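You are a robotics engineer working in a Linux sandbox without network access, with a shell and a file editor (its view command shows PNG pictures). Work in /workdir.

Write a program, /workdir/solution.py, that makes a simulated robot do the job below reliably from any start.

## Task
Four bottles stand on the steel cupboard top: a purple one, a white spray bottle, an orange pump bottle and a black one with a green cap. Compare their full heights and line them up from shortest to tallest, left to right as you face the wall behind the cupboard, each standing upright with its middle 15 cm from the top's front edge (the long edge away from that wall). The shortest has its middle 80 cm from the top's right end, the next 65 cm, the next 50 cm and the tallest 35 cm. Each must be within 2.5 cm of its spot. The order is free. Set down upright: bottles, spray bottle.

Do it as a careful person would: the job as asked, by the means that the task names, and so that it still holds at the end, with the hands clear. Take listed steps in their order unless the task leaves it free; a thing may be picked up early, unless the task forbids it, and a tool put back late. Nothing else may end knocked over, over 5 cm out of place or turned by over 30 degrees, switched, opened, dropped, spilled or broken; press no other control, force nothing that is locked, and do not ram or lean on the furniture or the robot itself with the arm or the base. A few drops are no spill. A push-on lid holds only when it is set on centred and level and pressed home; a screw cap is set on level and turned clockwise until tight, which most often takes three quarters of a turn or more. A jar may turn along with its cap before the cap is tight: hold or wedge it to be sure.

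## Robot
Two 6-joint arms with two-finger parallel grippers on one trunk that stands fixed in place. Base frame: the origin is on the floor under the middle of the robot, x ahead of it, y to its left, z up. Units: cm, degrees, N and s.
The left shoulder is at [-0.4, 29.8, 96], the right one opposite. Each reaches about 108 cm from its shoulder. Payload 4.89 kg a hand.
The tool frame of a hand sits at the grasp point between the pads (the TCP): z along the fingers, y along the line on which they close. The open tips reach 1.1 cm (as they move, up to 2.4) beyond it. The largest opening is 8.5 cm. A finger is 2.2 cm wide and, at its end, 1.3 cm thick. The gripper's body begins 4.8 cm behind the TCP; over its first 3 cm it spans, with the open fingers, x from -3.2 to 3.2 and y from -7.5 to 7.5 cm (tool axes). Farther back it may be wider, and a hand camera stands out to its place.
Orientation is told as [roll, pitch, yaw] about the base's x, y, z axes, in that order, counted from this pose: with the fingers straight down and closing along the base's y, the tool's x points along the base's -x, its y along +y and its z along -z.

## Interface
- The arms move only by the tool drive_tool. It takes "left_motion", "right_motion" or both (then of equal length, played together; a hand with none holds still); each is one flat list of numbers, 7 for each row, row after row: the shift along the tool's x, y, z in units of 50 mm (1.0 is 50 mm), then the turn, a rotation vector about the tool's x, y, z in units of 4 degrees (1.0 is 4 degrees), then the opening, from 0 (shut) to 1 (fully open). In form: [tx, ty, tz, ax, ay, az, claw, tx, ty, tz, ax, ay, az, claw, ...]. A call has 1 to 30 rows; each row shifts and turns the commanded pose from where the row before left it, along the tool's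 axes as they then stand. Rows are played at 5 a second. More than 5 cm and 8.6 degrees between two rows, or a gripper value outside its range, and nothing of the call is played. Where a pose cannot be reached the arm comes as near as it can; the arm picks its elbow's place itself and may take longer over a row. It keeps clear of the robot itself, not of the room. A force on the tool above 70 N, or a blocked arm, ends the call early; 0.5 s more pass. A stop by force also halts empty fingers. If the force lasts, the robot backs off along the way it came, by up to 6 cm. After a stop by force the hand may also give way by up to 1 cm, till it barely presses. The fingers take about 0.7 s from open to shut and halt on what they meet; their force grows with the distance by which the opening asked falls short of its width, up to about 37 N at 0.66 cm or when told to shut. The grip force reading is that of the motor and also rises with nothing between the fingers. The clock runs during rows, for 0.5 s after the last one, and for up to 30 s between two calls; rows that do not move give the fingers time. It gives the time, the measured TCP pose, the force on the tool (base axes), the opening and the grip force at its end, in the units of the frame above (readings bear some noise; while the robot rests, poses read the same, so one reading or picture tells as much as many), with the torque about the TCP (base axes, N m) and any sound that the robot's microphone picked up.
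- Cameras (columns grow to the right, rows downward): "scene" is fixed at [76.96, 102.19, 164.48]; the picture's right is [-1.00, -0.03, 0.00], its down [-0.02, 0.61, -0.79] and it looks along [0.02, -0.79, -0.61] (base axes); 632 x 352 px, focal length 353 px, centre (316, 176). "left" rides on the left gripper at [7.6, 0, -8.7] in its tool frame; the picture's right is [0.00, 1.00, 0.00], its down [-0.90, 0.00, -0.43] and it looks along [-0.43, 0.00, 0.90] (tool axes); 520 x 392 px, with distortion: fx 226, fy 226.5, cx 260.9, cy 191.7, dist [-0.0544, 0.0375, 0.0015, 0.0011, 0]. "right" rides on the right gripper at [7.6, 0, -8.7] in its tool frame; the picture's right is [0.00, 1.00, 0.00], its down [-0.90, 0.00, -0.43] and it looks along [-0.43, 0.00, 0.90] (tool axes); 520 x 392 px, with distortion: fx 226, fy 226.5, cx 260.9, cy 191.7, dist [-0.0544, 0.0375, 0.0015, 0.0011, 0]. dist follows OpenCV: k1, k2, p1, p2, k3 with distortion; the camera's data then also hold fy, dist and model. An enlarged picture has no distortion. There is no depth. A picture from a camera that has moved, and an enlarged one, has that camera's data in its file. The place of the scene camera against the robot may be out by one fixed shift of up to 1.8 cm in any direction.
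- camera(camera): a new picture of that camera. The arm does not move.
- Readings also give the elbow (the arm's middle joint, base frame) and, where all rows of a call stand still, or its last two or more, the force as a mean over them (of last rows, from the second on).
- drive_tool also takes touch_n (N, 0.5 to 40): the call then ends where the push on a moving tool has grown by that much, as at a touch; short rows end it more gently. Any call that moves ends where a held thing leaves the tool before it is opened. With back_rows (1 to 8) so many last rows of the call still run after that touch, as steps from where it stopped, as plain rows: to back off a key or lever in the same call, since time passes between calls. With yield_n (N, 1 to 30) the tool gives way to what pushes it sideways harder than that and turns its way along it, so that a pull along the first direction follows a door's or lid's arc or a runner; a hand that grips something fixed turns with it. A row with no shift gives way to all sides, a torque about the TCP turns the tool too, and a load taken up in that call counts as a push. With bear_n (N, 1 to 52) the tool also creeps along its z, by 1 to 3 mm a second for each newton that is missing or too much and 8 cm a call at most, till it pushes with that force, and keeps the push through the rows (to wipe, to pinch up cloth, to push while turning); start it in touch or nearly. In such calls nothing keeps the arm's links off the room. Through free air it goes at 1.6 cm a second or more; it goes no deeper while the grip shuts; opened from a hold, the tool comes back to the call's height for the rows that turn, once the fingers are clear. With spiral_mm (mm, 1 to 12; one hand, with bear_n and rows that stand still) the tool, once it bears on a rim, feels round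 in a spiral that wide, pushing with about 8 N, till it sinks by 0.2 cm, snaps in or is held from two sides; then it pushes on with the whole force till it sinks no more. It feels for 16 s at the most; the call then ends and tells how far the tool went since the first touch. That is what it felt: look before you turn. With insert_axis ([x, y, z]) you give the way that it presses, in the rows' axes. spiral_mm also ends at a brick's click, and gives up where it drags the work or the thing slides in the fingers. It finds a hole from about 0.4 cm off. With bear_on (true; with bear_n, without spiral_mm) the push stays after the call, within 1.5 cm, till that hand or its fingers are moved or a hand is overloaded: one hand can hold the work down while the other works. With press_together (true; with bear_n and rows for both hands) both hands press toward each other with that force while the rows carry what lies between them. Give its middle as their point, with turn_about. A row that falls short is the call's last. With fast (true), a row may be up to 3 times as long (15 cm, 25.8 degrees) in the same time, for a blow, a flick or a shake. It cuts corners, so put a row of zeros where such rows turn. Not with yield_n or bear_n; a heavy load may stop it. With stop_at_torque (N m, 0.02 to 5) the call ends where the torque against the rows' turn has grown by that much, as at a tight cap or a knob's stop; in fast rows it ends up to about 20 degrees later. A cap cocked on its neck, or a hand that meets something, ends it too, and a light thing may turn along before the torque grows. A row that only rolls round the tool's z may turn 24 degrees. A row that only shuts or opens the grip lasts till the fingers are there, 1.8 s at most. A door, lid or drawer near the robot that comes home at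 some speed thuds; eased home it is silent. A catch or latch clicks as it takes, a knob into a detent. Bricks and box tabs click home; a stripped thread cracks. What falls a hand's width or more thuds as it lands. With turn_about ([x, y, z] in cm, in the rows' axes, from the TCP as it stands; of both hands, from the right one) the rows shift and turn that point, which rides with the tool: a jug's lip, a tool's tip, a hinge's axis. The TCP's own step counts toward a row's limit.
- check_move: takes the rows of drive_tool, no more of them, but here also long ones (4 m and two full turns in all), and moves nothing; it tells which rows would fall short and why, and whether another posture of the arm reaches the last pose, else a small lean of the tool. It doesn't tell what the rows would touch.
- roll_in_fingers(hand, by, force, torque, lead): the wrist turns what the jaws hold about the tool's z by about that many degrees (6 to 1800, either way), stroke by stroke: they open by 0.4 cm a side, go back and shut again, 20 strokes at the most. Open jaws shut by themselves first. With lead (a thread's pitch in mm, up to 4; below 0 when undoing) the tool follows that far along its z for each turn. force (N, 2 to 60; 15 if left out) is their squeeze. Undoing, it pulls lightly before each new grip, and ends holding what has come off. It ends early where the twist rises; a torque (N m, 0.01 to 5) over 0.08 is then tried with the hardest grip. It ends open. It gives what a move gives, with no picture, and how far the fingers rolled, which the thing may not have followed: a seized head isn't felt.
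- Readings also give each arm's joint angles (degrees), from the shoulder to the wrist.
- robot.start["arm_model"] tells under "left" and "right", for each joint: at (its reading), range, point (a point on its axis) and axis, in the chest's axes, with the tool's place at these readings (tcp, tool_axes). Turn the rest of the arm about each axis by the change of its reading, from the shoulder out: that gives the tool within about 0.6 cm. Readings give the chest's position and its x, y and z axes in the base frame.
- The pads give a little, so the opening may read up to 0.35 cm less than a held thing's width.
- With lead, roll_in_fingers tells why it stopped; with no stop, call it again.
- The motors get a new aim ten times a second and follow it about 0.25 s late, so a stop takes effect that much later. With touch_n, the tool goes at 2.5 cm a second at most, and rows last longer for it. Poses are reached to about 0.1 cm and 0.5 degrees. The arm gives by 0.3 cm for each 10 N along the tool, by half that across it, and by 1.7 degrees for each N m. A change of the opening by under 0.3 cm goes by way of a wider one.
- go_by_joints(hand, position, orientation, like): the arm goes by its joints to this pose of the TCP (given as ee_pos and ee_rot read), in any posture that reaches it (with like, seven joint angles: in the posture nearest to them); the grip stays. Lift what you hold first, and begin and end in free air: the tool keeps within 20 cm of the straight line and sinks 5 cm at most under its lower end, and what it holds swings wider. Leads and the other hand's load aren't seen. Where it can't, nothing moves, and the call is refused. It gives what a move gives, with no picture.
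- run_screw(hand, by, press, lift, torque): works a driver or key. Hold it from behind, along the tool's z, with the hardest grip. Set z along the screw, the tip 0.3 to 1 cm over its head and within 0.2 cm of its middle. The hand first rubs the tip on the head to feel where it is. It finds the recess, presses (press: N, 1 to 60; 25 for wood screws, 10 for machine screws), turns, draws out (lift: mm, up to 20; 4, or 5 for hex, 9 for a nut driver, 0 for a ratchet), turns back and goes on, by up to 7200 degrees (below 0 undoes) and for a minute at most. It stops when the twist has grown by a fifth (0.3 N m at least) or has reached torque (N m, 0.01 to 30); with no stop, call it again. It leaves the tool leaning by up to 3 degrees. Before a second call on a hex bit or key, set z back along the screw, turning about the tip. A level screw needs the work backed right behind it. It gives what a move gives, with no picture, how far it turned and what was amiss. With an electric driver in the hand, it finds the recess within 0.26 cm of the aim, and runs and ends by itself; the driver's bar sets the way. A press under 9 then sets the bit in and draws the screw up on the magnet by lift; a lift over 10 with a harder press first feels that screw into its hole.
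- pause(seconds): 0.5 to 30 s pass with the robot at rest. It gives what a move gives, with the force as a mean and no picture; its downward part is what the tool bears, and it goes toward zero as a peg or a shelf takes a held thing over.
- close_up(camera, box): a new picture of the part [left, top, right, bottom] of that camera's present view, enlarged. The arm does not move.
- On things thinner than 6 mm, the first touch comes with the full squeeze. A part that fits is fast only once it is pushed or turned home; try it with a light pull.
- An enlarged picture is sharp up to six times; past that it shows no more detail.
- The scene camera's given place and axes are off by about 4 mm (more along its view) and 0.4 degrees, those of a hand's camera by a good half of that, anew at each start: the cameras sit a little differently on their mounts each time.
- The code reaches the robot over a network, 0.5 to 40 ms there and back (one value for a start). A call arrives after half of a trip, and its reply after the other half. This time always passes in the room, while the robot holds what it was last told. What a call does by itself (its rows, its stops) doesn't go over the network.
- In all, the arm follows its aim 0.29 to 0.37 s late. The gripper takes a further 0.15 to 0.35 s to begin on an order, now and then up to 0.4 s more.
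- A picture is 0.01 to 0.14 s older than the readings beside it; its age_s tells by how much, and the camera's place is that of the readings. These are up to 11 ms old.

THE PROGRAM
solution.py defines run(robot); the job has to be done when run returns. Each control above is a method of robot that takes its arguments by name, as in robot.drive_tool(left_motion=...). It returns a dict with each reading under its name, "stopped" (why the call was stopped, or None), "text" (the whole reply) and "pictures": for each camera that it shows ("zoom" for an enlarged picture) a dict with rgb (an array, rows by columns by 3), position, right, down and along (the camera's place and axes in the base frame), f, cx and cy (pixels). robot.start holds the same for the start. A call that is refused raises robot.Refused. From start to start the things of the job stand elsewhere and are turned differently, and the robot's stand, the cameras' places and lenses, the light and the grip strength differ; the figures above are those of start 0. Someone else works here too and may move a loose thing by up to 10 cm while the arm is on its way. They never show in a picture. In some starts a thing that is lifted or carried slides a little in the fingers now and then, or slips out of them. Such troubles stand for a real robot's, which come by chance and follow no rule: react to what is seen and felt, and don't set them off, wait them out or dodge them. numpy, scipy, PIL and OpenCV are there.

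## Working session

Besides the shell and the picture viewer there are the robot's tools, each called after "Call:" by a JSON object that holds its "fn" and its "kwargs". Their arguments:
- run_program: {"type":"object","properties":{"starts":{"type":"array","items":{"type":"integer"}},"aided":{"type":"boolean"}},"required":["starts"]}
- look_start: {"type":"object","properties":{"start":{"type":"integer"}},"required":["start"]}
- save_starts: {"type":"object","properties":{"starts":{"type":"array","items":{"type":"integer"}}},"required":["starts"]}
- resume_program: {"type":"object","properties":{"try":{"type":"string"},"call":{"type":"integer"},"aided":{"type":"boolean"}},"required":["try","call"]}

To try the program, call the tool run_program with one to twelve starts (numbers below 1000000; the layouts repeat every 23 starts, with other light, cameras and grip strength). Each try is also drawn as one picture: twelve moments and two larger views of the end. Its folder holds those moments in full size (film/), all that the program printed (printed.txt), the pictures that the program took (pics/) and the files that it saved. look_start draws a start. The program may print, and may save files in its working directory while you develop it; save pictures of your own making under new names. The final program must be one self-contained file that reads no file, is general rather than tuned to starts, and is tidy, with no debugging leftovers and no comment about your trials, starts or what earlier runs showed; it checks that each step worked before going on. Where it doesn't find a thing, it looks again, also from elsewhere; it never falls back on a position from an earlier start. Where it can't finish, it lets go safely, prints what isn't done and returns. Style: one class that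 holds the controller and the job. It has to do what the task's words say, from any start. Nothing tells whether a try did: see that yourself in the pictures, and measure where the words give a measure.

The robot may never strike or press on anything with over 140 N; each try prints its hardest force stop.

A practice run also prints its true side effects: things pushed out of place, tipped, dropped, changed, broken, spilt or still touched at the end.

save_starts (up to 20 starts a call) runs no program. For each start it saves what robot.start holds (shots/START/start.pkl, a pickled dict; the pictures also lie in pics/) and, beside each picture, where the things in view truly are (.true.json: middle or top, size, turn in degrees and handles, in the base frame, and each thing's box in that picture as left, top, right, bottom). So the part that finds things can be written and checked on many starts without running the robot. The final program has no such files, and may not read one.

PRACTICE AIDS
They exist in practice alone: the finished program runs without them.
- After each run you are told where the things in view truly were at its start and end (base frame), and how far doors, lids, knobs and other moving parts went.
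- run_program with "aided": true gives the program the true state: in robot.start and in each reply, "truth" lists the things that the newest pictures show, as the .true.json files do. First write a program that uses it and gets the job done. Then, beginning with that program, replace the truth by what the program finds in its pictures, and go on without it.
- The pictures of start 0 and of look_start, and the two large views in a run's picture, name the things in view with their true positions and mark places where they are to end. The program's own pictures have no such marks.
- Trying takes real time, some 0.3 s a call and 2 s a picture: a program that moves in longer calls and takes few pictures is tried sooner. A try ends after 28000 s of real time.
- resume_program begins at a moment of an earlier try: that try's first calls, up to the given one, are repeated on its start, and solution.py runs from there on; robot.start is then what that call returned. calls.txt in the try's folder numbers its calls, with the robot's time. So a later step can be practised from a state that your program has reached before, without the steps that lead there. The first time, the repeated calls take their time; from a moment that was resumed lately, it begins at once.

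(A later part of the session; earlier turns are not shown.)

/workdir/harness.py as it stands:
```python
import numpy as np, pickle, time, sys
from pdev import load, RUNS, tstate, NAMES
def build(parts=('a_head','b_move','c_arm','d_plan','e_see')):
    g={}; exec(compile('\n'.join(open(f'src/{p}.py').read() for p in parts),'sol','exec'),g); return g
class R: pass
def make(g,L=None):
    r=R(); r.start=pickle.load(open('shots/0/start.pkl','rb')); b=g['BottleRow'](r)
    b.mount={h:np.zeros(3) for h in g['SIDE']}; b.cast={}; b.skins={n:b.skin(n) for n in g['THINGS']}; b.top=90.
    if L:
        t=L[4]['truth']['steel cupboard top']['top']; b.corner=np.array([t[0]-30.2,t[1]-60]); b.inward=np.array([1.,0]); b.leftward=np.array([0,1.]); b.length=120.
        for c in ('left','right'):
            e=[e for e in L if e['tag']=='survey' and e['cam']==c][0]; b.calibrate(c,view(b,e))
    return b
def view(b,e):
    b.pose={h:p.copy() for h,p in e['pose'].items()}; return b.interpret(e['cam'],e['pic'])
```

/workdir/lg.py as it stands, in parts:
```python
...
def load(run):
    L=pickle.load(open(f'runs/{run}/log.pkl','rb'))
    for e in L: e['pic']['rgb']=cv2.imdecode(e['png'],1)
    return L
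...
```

```bash
cd /workdir && cat pdev.py t_near2.py t_hand.py t_top.py t_survey.py; ls runs | tail -30; ls
```

```text
import numpy as np, cv2, pickle, glob, os
from scipy.spatial.transform import Rotation
from lg import load
NAMES={'hand wash bottle':'pump','black disinfectant bottle':'black','bathroom cleaner bottle':'purple','spray bottle':'spray'}
RUNS=sorted(os.path.basename(p) for p in glob.glob('runs/011*')+glob.glob('runs/008*'))
def tstate(e,name):
    k=[k for k,v in NAMES.items() if v==name][0]
    if k not in e['truth']: return None
    t=e['truth'][k]
    return np.array([t['centre'][0],t['centre'][1],t['foot_top_z'][0],0 if name=='black' else t['yaw']-90.,t['tilt']]), k in e['seen']
SHAPES={
 "pump": dict(label=("white",0.7,5.7,3.6),parts=[
   ("orange",0.0,[(0,3.6,2.3),(0.4,3.9,2.5),(7,3.9,2.5),(8,3.5,2.3),(9,2.6,1.9),(10,1.6,1.45),(10.6,1.2,1.2),(11.6,1.2,1.2)]),
   ("white",0.0,[(11.6,1.55,1.55),(13.2,1.55,1.55),(13.3,.4,.4),(15.3,.4,.4)]),
   ("white",-1.4,[(15.3,0,0),(15.3,2.5,.9),(16.5,2.5,.9),(16.5,0,0)])]),
 "black": dict(label=("lime",4.9,11.0,3.8),parts=[
   ("dark",0.0,[(0,3.4,3.4),(0.5,3.7,3.7),(12,3.7,3.7),(13,3.5,3.5),(14,3.15,3.15),(15,2.5,2.5),(16,1.65,1.65),(17,1.1,1.1),(17.4,1.1,1.1)]),
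   ("green",0.0,[(17.4,1.55,1.55),(19.4,1.55,1.55),(19.4,0,0)])]),
 "purple": dict(label=("white",3.8,14.5,2.85),parts=[
   ("purple",0.0,[(0,3.7,2.1),(1,3.95,2.25),(3,3.65,2.1),(9,3.65,2.1),(17.5,3.95,2.25),(18.4,3.7,2.15),(19.2,2.6,1.8),(19.9,1.3,1.3)]),
   ("wood",0.0,[(19.9,1.78,1.78),(23.3,1.55,1.55),(23.3,0,0)])]),
 "spray": dict(label=("white",1,8.3,4.6),parts=[
   ("white",0.0,[(0,4.9,2.7),(0.5,5.2,2.9),(9.5,5.2,2.9),(12,4.6,2.7),(14,3.4,2.2),(16,2.3,1.7),(18,1.4,1.35),(18.5,1.3,1.3),(20.8,1.3,1.3)]),
   ("green",0.0,[(20.8,1.6,1.6),(22.7,1.6,1.6),(22.7,1.0,1.0),(23.9,1.0,1.0)]),
   ("white",-0.25,[(23.9,0,0),(23.9,4.15,1.3),(27,3.7,1.3),(27,0,0)]),
   ("green",-5.0,[(24.8,0,0),(24.8,.6,.8),(26.4,.6,.8),(26.4,0,0)]),
   ("green",-3.95,[(19.8,.4,.6),(24.4,.55,.6)])]),
}
def surface(name,step=0.4,n=36,shapes=SHAPES):
    sh=shapes[name]; P=[];N=[];C=[]
    for col,off,rings in sh['parts']:
        rings=np.array(rings,float)
        for a,b in zip(rings,rings[1:]):
            k=int(np.linalg.norm((b-a)[:2])/step)+1
            for t in (np.arange(k)+.5)/k:
                z,w,d=a+t*(b-a); dz,dw,dd=(b-a)/k
                ang=(np.arange(n)+0.618*len(P))*2*np.pi/n; c,s=np.cos(ang),np.sin(ang)
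                p=np.stack([d*c,off+w*s,np.full(n,z)],1)
                nn=np.cross(np.stack([-d*s,w*c,0*c],1)*2*np.pi/n,np.stack([dd*c,dw*s,np.full(n,dz)],1))
                lc,z0,z1,hw=sh['label']
                P.append(p);N.append(nn);C+=[lc if (col==sh['parts'][0][0] and z0<z<z1 and abs(q[1])<hw) else col for q in p]
    return np.concatenate(P),np.concatenate(N),np.array(C)
def place(P,st):
    R=Rotation.from_euler('z',st[3],degrees=True).as_matrix()
    return P@R.T+st[:3],R
from devlib import project
import pickle,numpy as np
np.set_printoptions(suppress=True,precision=2,linewidth=170)
A,B=[pickle.load(open(f'/tmp/near{i}.pkl','rb')) for i in (0,1)]
for k in sorted(A):
    a=np.array(A[k]+B.get(k,[])); print(k,len(a),'mean',a.mean(0),'min',a.min(0),'max',a.max(0))
from harness import *
import collections
np.set_printoptions(suppress=True,precision=2,linewidth=170)
g=build(); E=collections.defaultdict(list)
def blind(v):
    w=dict(v); w['maps']=v['maps'].copy(); np.split(w['maps'],7)[6][:]=0; return w
for r in [r for r in RUNS if r[:3]=='011'][int(sys.argv[1])::2]:
    L=load(r); b=make(g,L)
    for i,e in enumerate(L):
        tag,_,n=e['tag'].partition(':')
        if tag not in('shut','carry','landed','down','in3','in4'): continue
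        t=tstate(e,n)[0]; p=e['pose'][e['cam']]; v=view(b,e)
        if t[4]>20: continue
        if tag[:2]=='in':
            for k,V in enumerate(([v],[blind(v)])):
                s0=b.standing((t[0]+.3,t[1]-.2,t[3])); s=b.refine(n,s0,V,(.4,.4,0,0,0,0,0)); pro,con,tot=b.match(n,s0[None],V)[:,0]
                y=np.radians(p[4]); d=s[:2]-t[:2]; E[n,tag,k].append([d@[np.cos(y),np.sin(y)],d@[-np.sin(y),np.cos(y)],con/(pro+con)])
            continue
        if tag=='shut': dyaw=t[3]-p[4]
        s0=np.array([p[0],p[1],p[2]-g['THINGS'][n]['grips'][int(round(p[3]))],p[4]+dyaw,0,0,1]); dz=np.arange(-1.5,5,.1); z=[]
        for V in ([v],[blind(v)]):
            pro,con,tot=b.match(n,s0-np.outer(dz,np.eye(7)[2]),V); z.append(dz[np.argmax(pro-con)])
        z=np.array(z)
        if tag=='shut': ref=z; E[n,'shut',0].append(z); continue
        true=s0[2]-t[2]
        if true>.5: print(r,i,e['tag'],'true %.1f'%true,'got',z-ref)
        else: E[n,'held',0].append(z-ref-true)
pickle.dump(dict(E),open(f'/tmp/near{sys.argv[1]}.pkl','wb'))
from harness import *
np.set_printoptions(suppress=True,precision=2,linewidth=170)
g=build(); Z=[]
for r in RUNS[int(sys.argv[1])::2]:
    L=load(r); b=make(g,L); V=[view(b,e) for e in L[:6]]; z=[];h=[];err=[]
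    for n in g['BOTTLES']:
        s=b.search(n,V,b.spot(60,30),(28,58)); t=tstate(L[5],n)[0]; err+=[np.hypot(*(s[:2]-t[:2])),(s[3]+90)%180-90]
        z.append(b.refine(n,s,V,(.5,.5,1,0,0,0,0))[2]-90); h.append(b.refine(n,s,V,(.5,.5,0,0,0,0,.05))[6]); b.account_for(n,s,V)
    print(r,'z',np.array(z),'med %.2f'%np.median(z),'stretch',np.array(h),'err',np.round(err,1))
from harness import *
np.set_printoptions(suppress=True); g=build(); E={n:[] for n in g['THINGS']}
for r in RUNS[int(sys.argv[1])::2]:
    L=load(r); b=make(g,L)
    if r==RUNS[0]: print({n:len(b.skins[n][0]) for n in b.skins})
    for i,e in enumerate(L):
        if e['tag']=='survey' and e['cam']=='left':
            V=[view(b,e),view(b,L[i+1])]; t0=time.time()
            for n in g['THINGS']:
                s=b.search(n,V,b.spot(60,30),(28,58)); pro,con,tot=b.match(n,s[None],V)[:,0]; b.account_for(n,s,V)
                if n=='sponge': E[n].append([*(s[:2]-b.corner),s[3],pro/tot,con/tot,pro]); continue
                t=tstate(L[i+1],n)[0]; d=s[:2]-t[:2]; dy=(s[3]-t[3]+180)%360-180
                if n=='purple': dy=(dy+90)%180-90
                if t[4]<5: E[n].append([*d,dy,pro/tot,con/tot,pro])
                if np.hypot(*d)>1.2 or abs(dy)>15 or t[4]>5: print(r,i,n,np.round(t,1),np.round(d,2),round(dy),np.round([pro/tot,con/tot,pro],2))
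print(time.time()-t0)
np.set_printoptions(suppress=True,precision=2,linewidth=150)
for n in E: a=np.array(E[n]); print(n,len(a)); print(np.percentile(a,[0,5,50,95,100],axis=0))
008_start0
008_start10
008_start16
008_start17
008_start2
008_start20
008_start4
008_start9
009_start10
009_start16
009_start5
009_start8
010_start10
010_start16
010_start2
010_start20
010_start5
010_start8
011_start11
011_start12
011_start13
011_start14
011_start15
011_start16
011_start2
011_start3
011_start5
011_start6
011_start7
011_start8
cache
devlib.py
ex1.py
ex2.py
ex3.py
fitshape.py
gather.py
harness.py
lg.py
mkexp.sh
mont.py
ov.py
pdev.py
pics
plantest.py
rect.py
runs
shots
show.py
solution.py
src
start0
t_edge.py
t_hand.py
t_near.py
t_near2.py
t_survey.py
t_top.py
v
```

View /workdir/start0/pics/000_scene.png

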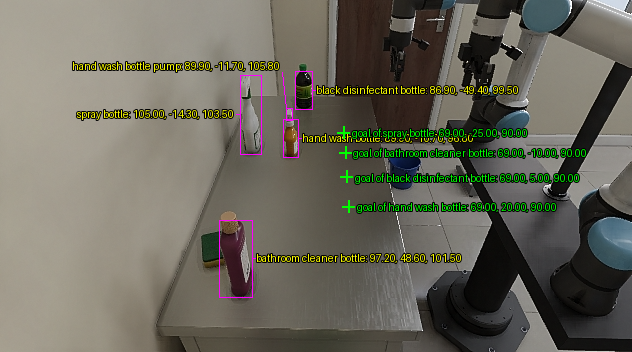

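```bash
cd /workdir && for d in runs/011_* runs/010_* runs/009_*; do grep -B1 -A6 'SLID' $d/printed.txt | cut -c1-230 | sed "s#^#$(basename $d) #" | awk '{ $1=$1; print }' | sed -e 's/err \[[^]]*\]//' -e 's/tcp \[[^]]*\]//' | head -12; done | cut -c1-200 | head -130
```

```text
011_start14 lift t=238.3   F [-0.5, 0.1, -2.5] T [-0.02, -0.03, 0.03] gap 7.65 34.7 | rel [-0.1 0. ] foot 92.1 hang 6.4 tilt 0 yaw 90.0
011_start14 !!! SLID pump 1.4 tilt 0 None
011_start14 slid t=239.8   F [0.0, 0.7, -2.5] T [0.0, -0.01, -0.05] gap 7.65 34.9 | rel [-0.1 0. ] foot 92.1 hang 6.4 tilt 0 yaw 90.0
011_start14 landed t=242.2   F [0.5, 0.7, -2.5] T [0.0, -0.03, 0.0] gap 7.65 35.0 | rel [-0.1 -0.1] foot 90.0 hang 6.4 tilt 0 yaw 90.0 stopped in row 9 (right hand): the force on the tool
011_start14 opened t=244.8   F [-0.1, -0.7, -0.1] T [0.01, 0.02, 0.03] gap 8.51 0.0 | rel [-0.1 0. ] foot 90.0 hang 6.4 tilt 0 yaw 90.0
011_start14 reshut t=249.8   F [-0.7, 0.2, -0.3] T [-0.05, 0.01, 0.0] gap 7.72 36.4 | rel [0. 0.] foot 90.0 hang 5.0 tilt 0 yaw 90.0
011_start14 lift t=251.9   F [-0.3, 0.5, -2.3] T [-0.01, 0.0, -0.02] gap 7.66 34.8 | rel [-0. -0.] foot 92.3 hang 6.2 tilt 0 yaw 90.0
011_start14 !!! SLID pump 1.2 tilt 0 None
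011_start14 slid t=253.4   F [0.8, 1.3, -2.0] T [0.0, 0.0, -0.02] gap 7.66 35.0 | rel [-0. -0.] foot 92.2 hang 6.3 tilt 0 yaw 90.0
011_start14 landed t=255.8   F [-1.2, 0.0, -2.3] T [0.07, 0.02, -0.01] gap 7.66 35.2 | rel [-0. -0.] foot 90.0 hang 6.3 tilt 0 yaw 90.0 stopped in row 9 (right hand): the force on the tool cha
011_start14 opened t=258.4   F [-0.6, -0.4, 0.0] T [-0.01, 0.02, 0.01] gap 8.51 0.0 | rel [-0. -0.] foot 90.0 hang 6.3 tilt 0 yaw 90.0
011_start14 reshut t=263.5   F [-0.2, 0.4, -0.8] T [0.0, -0.01, 0.03] gap 7.71 36.3 | rel [ 0. -0.] foot 90.0 hang 5.1 tilt 0 yaw 89.0
011_start16 lift t=112.7   F [-1.3, 0.2, -7.7] T [-0.06, -0.03, 0.01] gap 3.16 30.7 | rel [-0.1 0.2] foot 92.3 hang 20.0 tilt 3 yaw 87.0
011_start16 !!! SLID spray 1.2 tilt 3 None
011_start16 slid t=114.2   F [-0.1, -0.5, -7.5] T [-0.06, 0.0, 0.0] gap 3.16 30.5 | rel [-0.1 0.1] foot 92.3 hang 20.0 tilt 3 yaw 87.0
011_start16 landed t=116.8   F [0.5, 1.3, -3.7] T [0.01, -0.12, -0.01] gap 3.16 30.6 | rel [-0.2 0.1] foot 89.9 hang 20.0 tilt 3 yaw 87.0 stopped in row 10 (left hand): the force on the tool
011_start16 opened t=119.8   F [-0.5, 0.1, -5.8] T [-0.06, -0.02, 0.0] gap 3.89 0.0 | rel [-0.2 0.4] foot 89.9 hang 19.9 tilt 2 yaw 87.0
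011_start16 lowered t=122.8   F [0.7, 2.1, 0.5] T [0.0, 0.05, 0.0] gap 3.95 1.3 | rel [-0.3 0.3] foot 89.9 hang 19.0 tilt 1 yaw 87.0
011_start16 reshut t=125.5   F [0.0, 2.1, 2.8] T [0.07, -0.04, 0.0] gap 3.04 31.3 | rel [-0.2 -0.1] foot 89.9 hang 19.0 tilt 2 yaw 87.0
011_start16 lift t=127.6   F [0.4, -0.3, -7.5] T [0.0, -0.02, -0.04] gap 3.04 30.8 | rel [-0.2 -0.1] foot 93.4 hang 18.8 tilt 2 yaw 88.0
011_start16 --
011_start16 carry t=160.5   F [0.2, -0.9, 0.1] T [0.0, 0.01, 0.03] gap 3.04 0.0 | rel [ 3.6 -0.1] foot 90.0 hang 22.7 tilt 6 yaw 89.0 stopped in row 6 (left hand): the force on the tool ch
011_start16 !!! SLID spray 3.9 tilt 6 stopped in row 6 (left hand): the force on the tool changed by as much as was asked; the commanded pose now lies on the row's line, as far along as the tool got
011_start16 slid t=162.1   F [-0.3, -0.1, 0.0] T [0.01, 0.03, -0.02] gap 0.0 22.8 | rel [ 3.4 -0.3] foot 89.9 hang 22.4 tilt 5 yaw 89.0
011_start2 lift t=137.3   F [0.5, 0.0, -8.4] T [-0.01, 0.01, -0.01] gap 3.23 23.1 | rel [-0.1 -0.2] foot 90.6 hang 21.6 tilt 0 yaw 90.0
011_start2 !!! SLID spray 2.8 tilt 0 None
011_start2 slid t=138.9   F [0.5, -0.2, -8.1] T [0.02, 0.02, 0.01] gap 3.23 23.1 | rel [-0. -0.2] foot 90.6 hang 21.6 tilt 0 yaw 90.0
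011_start2 landed t=140.5   F [-1.1, 0.9, -5.6] T [0.01, 0.05, 0.03] gap 3.23 23.0 | rel [-0. -0.2] foot 90.0 hang 21.6 tilt 0 yaw 90.0 stopped in row 5 (right hand): the force on the tool c
011_start2 opened t=143.3   F [0.5, -0.6, -3.9] T [-0.06, 0.0, -0.01] gap 3.82 0.1 | rel [ 0. -0.1] foot 90.0 hang 21.5 tilt 0 yaw 90.0
011_start2 lowered t=147.2   F [0.3, -0.5, 0.2] T [-0.02, 0.02, 0.0] gap 3.93 0.0 | rel [-0. -0.1] foot 90.0 hang 18.8 tilt 0 yaw 90.0
011_start2 reshut t=149.8   F [-1.0, 1.1, 1.2] T [0.0, 0.0, 0.03] gap 3.1 22.7 | rel [ 0. -0.2] foot 90.0 hang 18.9 tilt 1 yaw 90.0
011_start2 lift t=151.8   F [-0.2, 0.8, -8.0] T [0.0, -0.03, -0.02] gap 3.1 22.4 | rel [-0. -0.2] foot 93.4 hang 18.9 tilt 1 yaw 89.0
011_start3 carry t=59.9   F [0.8, 0.0, 1.2] T [0.01, -0.02, 0.02] gap 7.48 0.0 | rel [-0.3 0.1] foot 90.0 hang 8.6 tilt 0 yaw 88.0 stopped in row 5 (left hand): the force on the tool change
011_start3 !!! SLID pump 3.6 tilt 0 stopped in row 5 (left hand): the force on the tool changed by as much as was asked; the commanded pose now lies on the row's line, as far along as the tool got
011_start3 slid t=61.5   F [0.6, -0.9, 4.7] T [0.2, -0.1, -0.04] gap 6.92 24.9 | rel [-0.3 0.3] foot 90.0 hang 8.8 tilt 1 yaw 92.0
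011_start3 opened t=64.5   F [0.1, 0.0, -0.7] T [0.01, -0.02, 0.02] gap 8.49 0.1 | rel [-0.4 0.2] foot 90.0 hang 8.8 tilt 0 yaw 92.0
011_start3 reshut t=70.5   F [0.8, -0.1, -0.1] T [0.01, -0.03, 0.0] gap 7.32 26.8 | rel [-0.1 0. ] foot 90.0 hang 5.0 tilt 0 yaw 92.0
011_start3 lift t=72.6   F [0.4, -0.4, -3.3] T [-0.02, 0.01, 0.01] gap 7.32 26.6 | rel [0. 0.1] foot 93.4 hang 5.0 tilt 0 yaw 92.0
011_start3 carry t=76.1   F [0.5, -0.1, -2.2] T [0.01, 0.0, -0.01] gap 7.32 26.4 | rel [0. 0.] foot 93.4 hang 5.0 tilt 0 yaw 92.0
011_start3 carry t=80.7   F [0.4, 0.3, -3.3] T [0.0, 0.02, 0.0] gap 7.32 26.8 | rel [-0.1 0. ] foot 93.4 hang 5.0 tilt 0 yaw 92.0
011_start3 --
011_start3 carry t=144.8   F [0.4, 0.5, 0.0] T [-0.01, 0.02, 0.01] gap 3.19 0.0 | rel [0.2 0.7] foot 90.0 hang 22.0 tilt 0 yaw -64.0 stopped in row 12 (right hand): the force on the too
011_start3 !!! SLID black 3.7 tilt 0 stopped in row 12 (right hand): the force on the tool changed by as much as was asked; the commanded pose now lies on the row's line, as far along as the tool got
011_start3 slid t=146.3   F [-0.6, -0.7, -0.4] T [-0.03, 0.01, 0.0] gap 0.0 22.2 | rel [0.2 0.8] foot 90.0 hang 21.8 tilt 0 yaw -64.0
011_start5 lift t=172.7   F [0.4, 0.2, -7.5] T [-0.01, -0.05, 0.01] gap 2.95 19.5 | rel [-0.2 -0.3] foot 92.4 hang 19.9 tilt 3 yaw 90.0
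011_start5 !!! SLID spray 1.1 tilt 3 None
011_start5 slid t=174.3   F [0.6, 0.0, -7.2] T [0.02, -0.04, -0.04] gap 2.95 20.0 | rel [-0.2 -0.3] foot 92.4 hang 19.9 tilt 3 yaw 90.0
011_start5 landed t=176.9   F [0.5, -0.1, -3.7] T [0.01, -0.14, 0.02] gap 2.95 19.9 | rel [-0.2 -0.3] foot 89.9 hang 19.9 tilt 3 yaw 90.0 stopped in row 10 (right hand): the force on the
011_start5 opened t=179.8   F [-0.2, 1.3, -1.6] T [0.06, -0.03, 0.02] gap 3.87 0.0 | rel [-0.2 -0.6] foot 89.9 hang 19.9 tilt 3 yaw 90.0
011_start5 lowered t=182.9   F [-0.2, 0.0, 0.2] T [0.02, -0.01, 0.0] gap 3.87 0.0 | rel [-0.7 -0.4] foot 90.0 hang 18.8 tilt 0 yaw 93.0
011_start5 reshut t=185.8   F [-1.2, 2.4, 1.6] T [0.04, 0.01, 0.0] gap 3.08 19.4 | rel [ 0.2 -0.2] foot 90.0 hang 18.9 tilt 1 yaw 93.0
011_start5 lift t=188.0   F [-0.2, -0.6, -7.4] T [-0.02, 0.02, 0.01] gap 3.08 19.6 | rel [ 0.2 -0.2] foot 93.3 hang 18.9 tilt 1 yaw 93.0
011_start5 --
011_start5 carry t=237.1   F [0.5, -0.2, -0.4] T [0.06, 0.04, 0.03] gap 3.09 0.1 | rel [ 0. -0.3] foot 90.0 hang 22.5 tilt 0 yaw 55.0 stopped in row 6 (right hand): the force on the tool c
011_start5 !!! SLID black 3.6 tilt 0 stopped in row 6 (right hand): the force on the tool changed by as much as was asked; the commanded pose now lies on the row's line, as far along as the tool got
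011_start5 slid t=238.7   F [-0.9, -0.2, -0.3] T [0.04, 0.03, 0.01] gap 0.02 14.7 | rel [ 0. -0.3] foot 90.0 hang 22.4 tilt 0 yaw 55.0
```

```bash
cd /workdir && cat t_near.py plantest.py lg.py; echo; grep -h 'stopped' runs/011_*/printed.txt | grep -E '^ +(carry|lift|in[0-9]|rise|out)' | wc -l; grep -h SLID runs/011_*/printed.txt | wc -l; python3 - <<'E'
import pickle,glob,numpy as np
A=[]
for p in glob.glob('shots/*/start.pkl'):
    s=pickle.load(open(p,'rb')); A.append([*s['left_ee_pos'],*s['left_ee_rot'],*s['right_ee_pos'],*s['right_ee_rot'],s['chest position'][2]])
A=np.array(A); print(len(A)); print(A.min(0)); print(A.max(0))
E
```

```text
from harness import *
import collections
np.set_printoptions(suppress=True,precision=2,linewidth=170)
g=build(); E=collections.defaultdict(list); rng=np.random.default_rng(0)
for r in RUNS[int(sys.argv[1])::2]:
    L=load(r); b=make(g,L)
    for i,e in enumerate(L):
        tag,_,n=e['tag'].partition(':')
        if tag not in('in1','in2','in3','in4','out','open') or (r[:3]=='008' and n in('pump','spray')): continue
        t=tstate(e,n)[0]
        if t[4]>1: continue
        v=view(b,e); s0=b.standing((t[0]+rng.normal()*.5,t[1]+rng.normal()*.5,t[3]+rng.normal()*6))
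        s=b.refine(n,s0,[v],(.7,.7,0,0 if n=='black' else 8,0,0,0)); pro,con,tot=b.match(n,s[None],[v])[:,0]
        y=np.radians(e['pose'][e['cam']][4]); d=s[:2]-t[:2]
        E[n,tag].append([d@[np.cos(y),np.sin(y)],d@[-np.sin(y),np.cos(y)],0 if n=='black' else s[3]-t[3],pro/tot,con/tot])
pickle.dump(dict(E),open(f'/tmp/near{sys.argv[1]}.pkl','wb'))
import pickle, json, sys, time, numpy as np
src=open('src/a_head.py').read()+"\nclass P:\n"+open('src/c_arm.py').read()+open('src/d_plan.py').read()+'''
    def survey_pose(self, hand): return np.array([46.,22*SIDE[hand],self.top+40,48,0,OPEN])
'''
exec(src)
NAMES={'hand wash bottle':'pump','black disinfectant bottle':'black','bathroom cleaner bottle':'purple','spray bottle':'spray'}
class Rb: pass
def make(s):
    p=P(); p.robot=Rb(); p.robot.start=pickle.load(open(f'shots/{s}/start.pkl','rb'))
    p.links={h:p.read_links(h) for h in SIDE}
    T={t['name']:t for t in json.load(open(f'shots/{s}/pics/000_scene.true.json'))['things']}
    top=T['steel cupboard top']['top']; p.top=90.; p.corner=np.array([top[0]-30.2,top[1]-60]); p.inward=np.array([1.,0]); p.leftward=np.array([0,1.]); p.length=120.
    p.places={NAMES[n]:(t['centre'][0],t['centre'][1],0.) for n,t in T.items() if n in NAMES}
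    p.goals={n:p.spot(a) for n,a in zip(['pump','black','purple','spray'],SPOTS_FROM_RIGHT)}; p.barred=set()
    return p
def report(p,tag):
    t=time.time(); moves=p.plan(BOTTLES); t=time.time()-t
    places=dict(p.places); out=[]; worst=9
    for m in moves:
        n=m['name']; others={k:v for k,v in places.items() if k!=n}; load=(n,places[n][2]-m['yaw'])
        path=p.straighten(m['hand'],m['carry'],others,load)
        c1=p.clearance(m['hand'],p.sample(p.way_in(m['hand'],n,places[n],m['tilt'],m['yaw'],m['run_up'])),others).min()
        c2=p.clearance(m['hand'],p.sample(path),others,load).min()
        c3=p.clearance(m['hand'],p.sample(p.way_in(m['hand'],n,m['target'],m['tilt'],path[-1][4],m['run_out'])),others).min()
        L=sum(np.linalg.norm((b-a)[:2]) for a,b in zip(path,path[1:]))
        worst=min(worst,c1,c2,c3)
        out.append(f"{n[:3]}{'' if m['target']==p.goals[n] else '*'} {m['hand'][0]} t{m['tilt']} y{m['yaw']:.0f}>{path[-1][4]:.0f} r{m['run_up']:.0f} L{L:.0f} c{min(c1,c2,c3):.1f}")
        places[n]=m['target']
    ok=all(places[n]==p.goals[n] for n in BOTTLES)
    print(tag,'OK' if ok else 'FAIL',f'{t:.1f}s w{worst:.1f} |',' | '.join(out), '' if ok and worst>1 else {k:tuple(np.round(v,1).tolist()) for k,v in p.places.items()},flush=True)
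if __name__=='__main__':
    for s in range(int(sys.argv[1]),23,2): report(make(s),s)
import pickle,cv2,numpy as np
def load(run):
    L=pickle.load(open(f'runs/{run}/log.pkl','rb'))
    for e in L: e['pic']['rgb']=cv2.imdecode(e['png'],1)
    return L
def sheet(ims,cols,fn,scale=1):
    ims=[cv2.resize(i,(int(520*scale),int(392*scale))) for i in ims]
    while len(ims)%cols: ims.append(ims[0]*0)
    cv2.imwrite(fn,np.vstack([np.hstack(ims[i:i+cols]) for i in range(0,len(ims),cols)]))
def up(e):
    im=e['pic']['rgb'][:,:,::-1]
    im=(im if e['cam']=='scene' else im[::-1,::-1]).copy()
    cv2.putText(im,e['tag']+' '+e['cam'],(5,20),0,.6,(0,255,255),1); return im

8
13
23
[ 3.5430e+01  1.0250e+01  1.1668e+02  0.0000e+00 -1.0000e-01  0.0000e+00
  3.7190e+01 -6.0830e+01  1.1662e+02  0.0000e+00 -1.0000e-01  0.0000e+00
  9.5980e+01]
[ 60.08  36.66 127.41   0.     0.     0.    54.72 -10.3  127.1    0.
   0.     0.    96.02]
```

```bash
cd /workdir && grep -A1 -E '^ +(carry|lift|in[0-9]|rise|out).*stopped' runs/011_*/printed.txt | sed -e 's/err \[[^]]*\]//' -e 's/T \[[^]]*\]//' | cut -c6-210; grep -h -E '^ +down' runs/011_*/printed.txt | sed -e 's/err \[[^]]*\]//' -e 's/T \[[^]]*\]//' | awk '{print $6,$8,$9,$10,$12,$(NF>30?22:22)}' | head -0; grep -h -E '^ +down' runs/011_*/printed.txt | sed -E 's/.*tcp \[[^,]*, [^,]*, ([0-9.]+)\].*gap ([0-9.]+).*hang ([0-9.]+) tilt ([0-9]+) yaw [-0-9.]+ ?(.{0,16}).*/\1 \2 \3 \4 \5/' | sort | paste - - - | column -t | head -30
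```

```text
011_start14/printed.txt:   carry    t=191.3 tcp [84.07, 2.03, 112.5]  F [-0.6, -0.4, -4.7]  gap 3.06 36.5 | rel [-0.2  0.1] foot 93.2 hang 19.3 tilt 1 yaw -119.0 stopped in row 7 (right hand): the force on
011_start14/printed.txt-   carry    t=194.4 tcp [80.83, 6.85, 112.5]  F [0.0, -0.2, -5.8]  gap 3.06 37.0 | rel [-0.1  0.1] foot 93.2 hang 19.3 tilt 0 yaw -114.0 

011_start14/printed.txt:   carry    t=302.9 tcp [60.28, 19.52, 98.42]  F [0.2, -0.1, -3.4]  gap 7.7 34.9 | rel [-0.2 -0. ] foot 92.9 hang 5.5 tilt 3 yaw 89.0 stopped in row 10 (right hand): the force on th
011_start14/printed.txt-   carry    t=305.6 tcp [60.39, 24.32, 98.44]  F [-0.3, 0.2, -3.1]  gap 7.7 34.7 | rel [-0.2 -0. ] foot 92.9 hang 5.5 tilt 3 yaw 89.0 

011_start16/printed.txt:   carry    t=160.5 tcp [66.0, -7.47, 112.66]  F [0.2, -0.9, 0.1]  gap 3.04 0.0 | rel [ 3.6 -0.1] foot 90.0 hang 22.7 tilt 6 yaw 89.0 stopped in row 6 (left hand): the force on the 
011_start16/printed.txt-   !!! SLID spray 3.9 tilt 6 stopped in row 6 (left hand): the force on the tool changed by as much as was asked; the commanded pose now lies on the row's line, as far along as the 

011_start3/printed.txt:   carry    t=59.9 tcp [86.49, -18.5, 98.58]  F [0.8, 0.0, 1.2]  gap 7.48 0.0 | rel [-0.3  0.1] foot 90.0 hang 8.6 tilt 0 yaw 88.0 stopped in row 5 (left hand): the force on the tool
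011_start3/printed.txt-   !!! SLID pump 3.6 tilt 0 stopped in row 5 (left hand): the force on the tool changed by as much as was asked; the commanded pose now lies on the row's line, as far along as the to

011_start3/printed.txt:   carry    t=144.8 tcp [70.77, -20.44, 111.97]  F [0.4, 0.5, 0.0]  gap 3.19 0.0 | rel [0.2 0.7] foot 90.0 hang 22.0 tilt 0 yaw -64.0 stopped in row 12 (right hand): the force on the
011_start3/printed.txt-   !!! SLID black 3.7 tilt 0 stopped in row 12 (right hand): the force on the tool changed by as much as was asked; the commanded pose now lies on the row's line, as far along as the

011_start3/printed.txt:   carry    t=161.5 tcp [70.3, -12.94, 111.83]  F [0.3, -0.6, 0.1]  gap 3.09 0.0 | rel [0.3 0.1] foot 90.0 hang 21.8 tilt 0 yaw -66.0 stopped in row 7 (right hand): the force on the 
011_start3/printed.txt-   !!! SLID black 3.5 tilt 0 stopped in row 7 (right hand): the force on the tool changed by as much as was asked; the commanded pose now lies on the row's line, as far along as the 

011_start3/printed.txt:   carry    t=291.3 tcp [95.59, -9.26, 112.51]  F [-0.2, 0.4, -4.8]  gap 3.16 0.4 | rel [3.3 1.7] foot 89.7 hang 22.8 tilt 8 yaw 96.0 stopped in row 12 (right hand): the force on the
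011_start3/printed.txt-   !!! SLID spray 4.0 tilt 8 stopped in row 12 (right hand): the force on the tool changed by as much as was asked; the commanded pose now lies on the row's line, as far along as the

011_start5/printed.txt:   carry    t=237.1 tcp [95.67, -33.2, 112.45]  F [0.5, -0.2, -0.4]  gap 3.09 0.1 | rel [ 0.  -0.3] foot 90.0 hang 22.5 tilt 0 yaw 55.0 stopped in row 6 (right hand): the force on th
011_start5/printed.txt-   !!! SLID black 3.6 tilt 0 stopped in row 6 (right hand): the force on the tool changed by as much as was asked; the commanded pose now lies on the row's line, as far along as the bash: column: command not found
```

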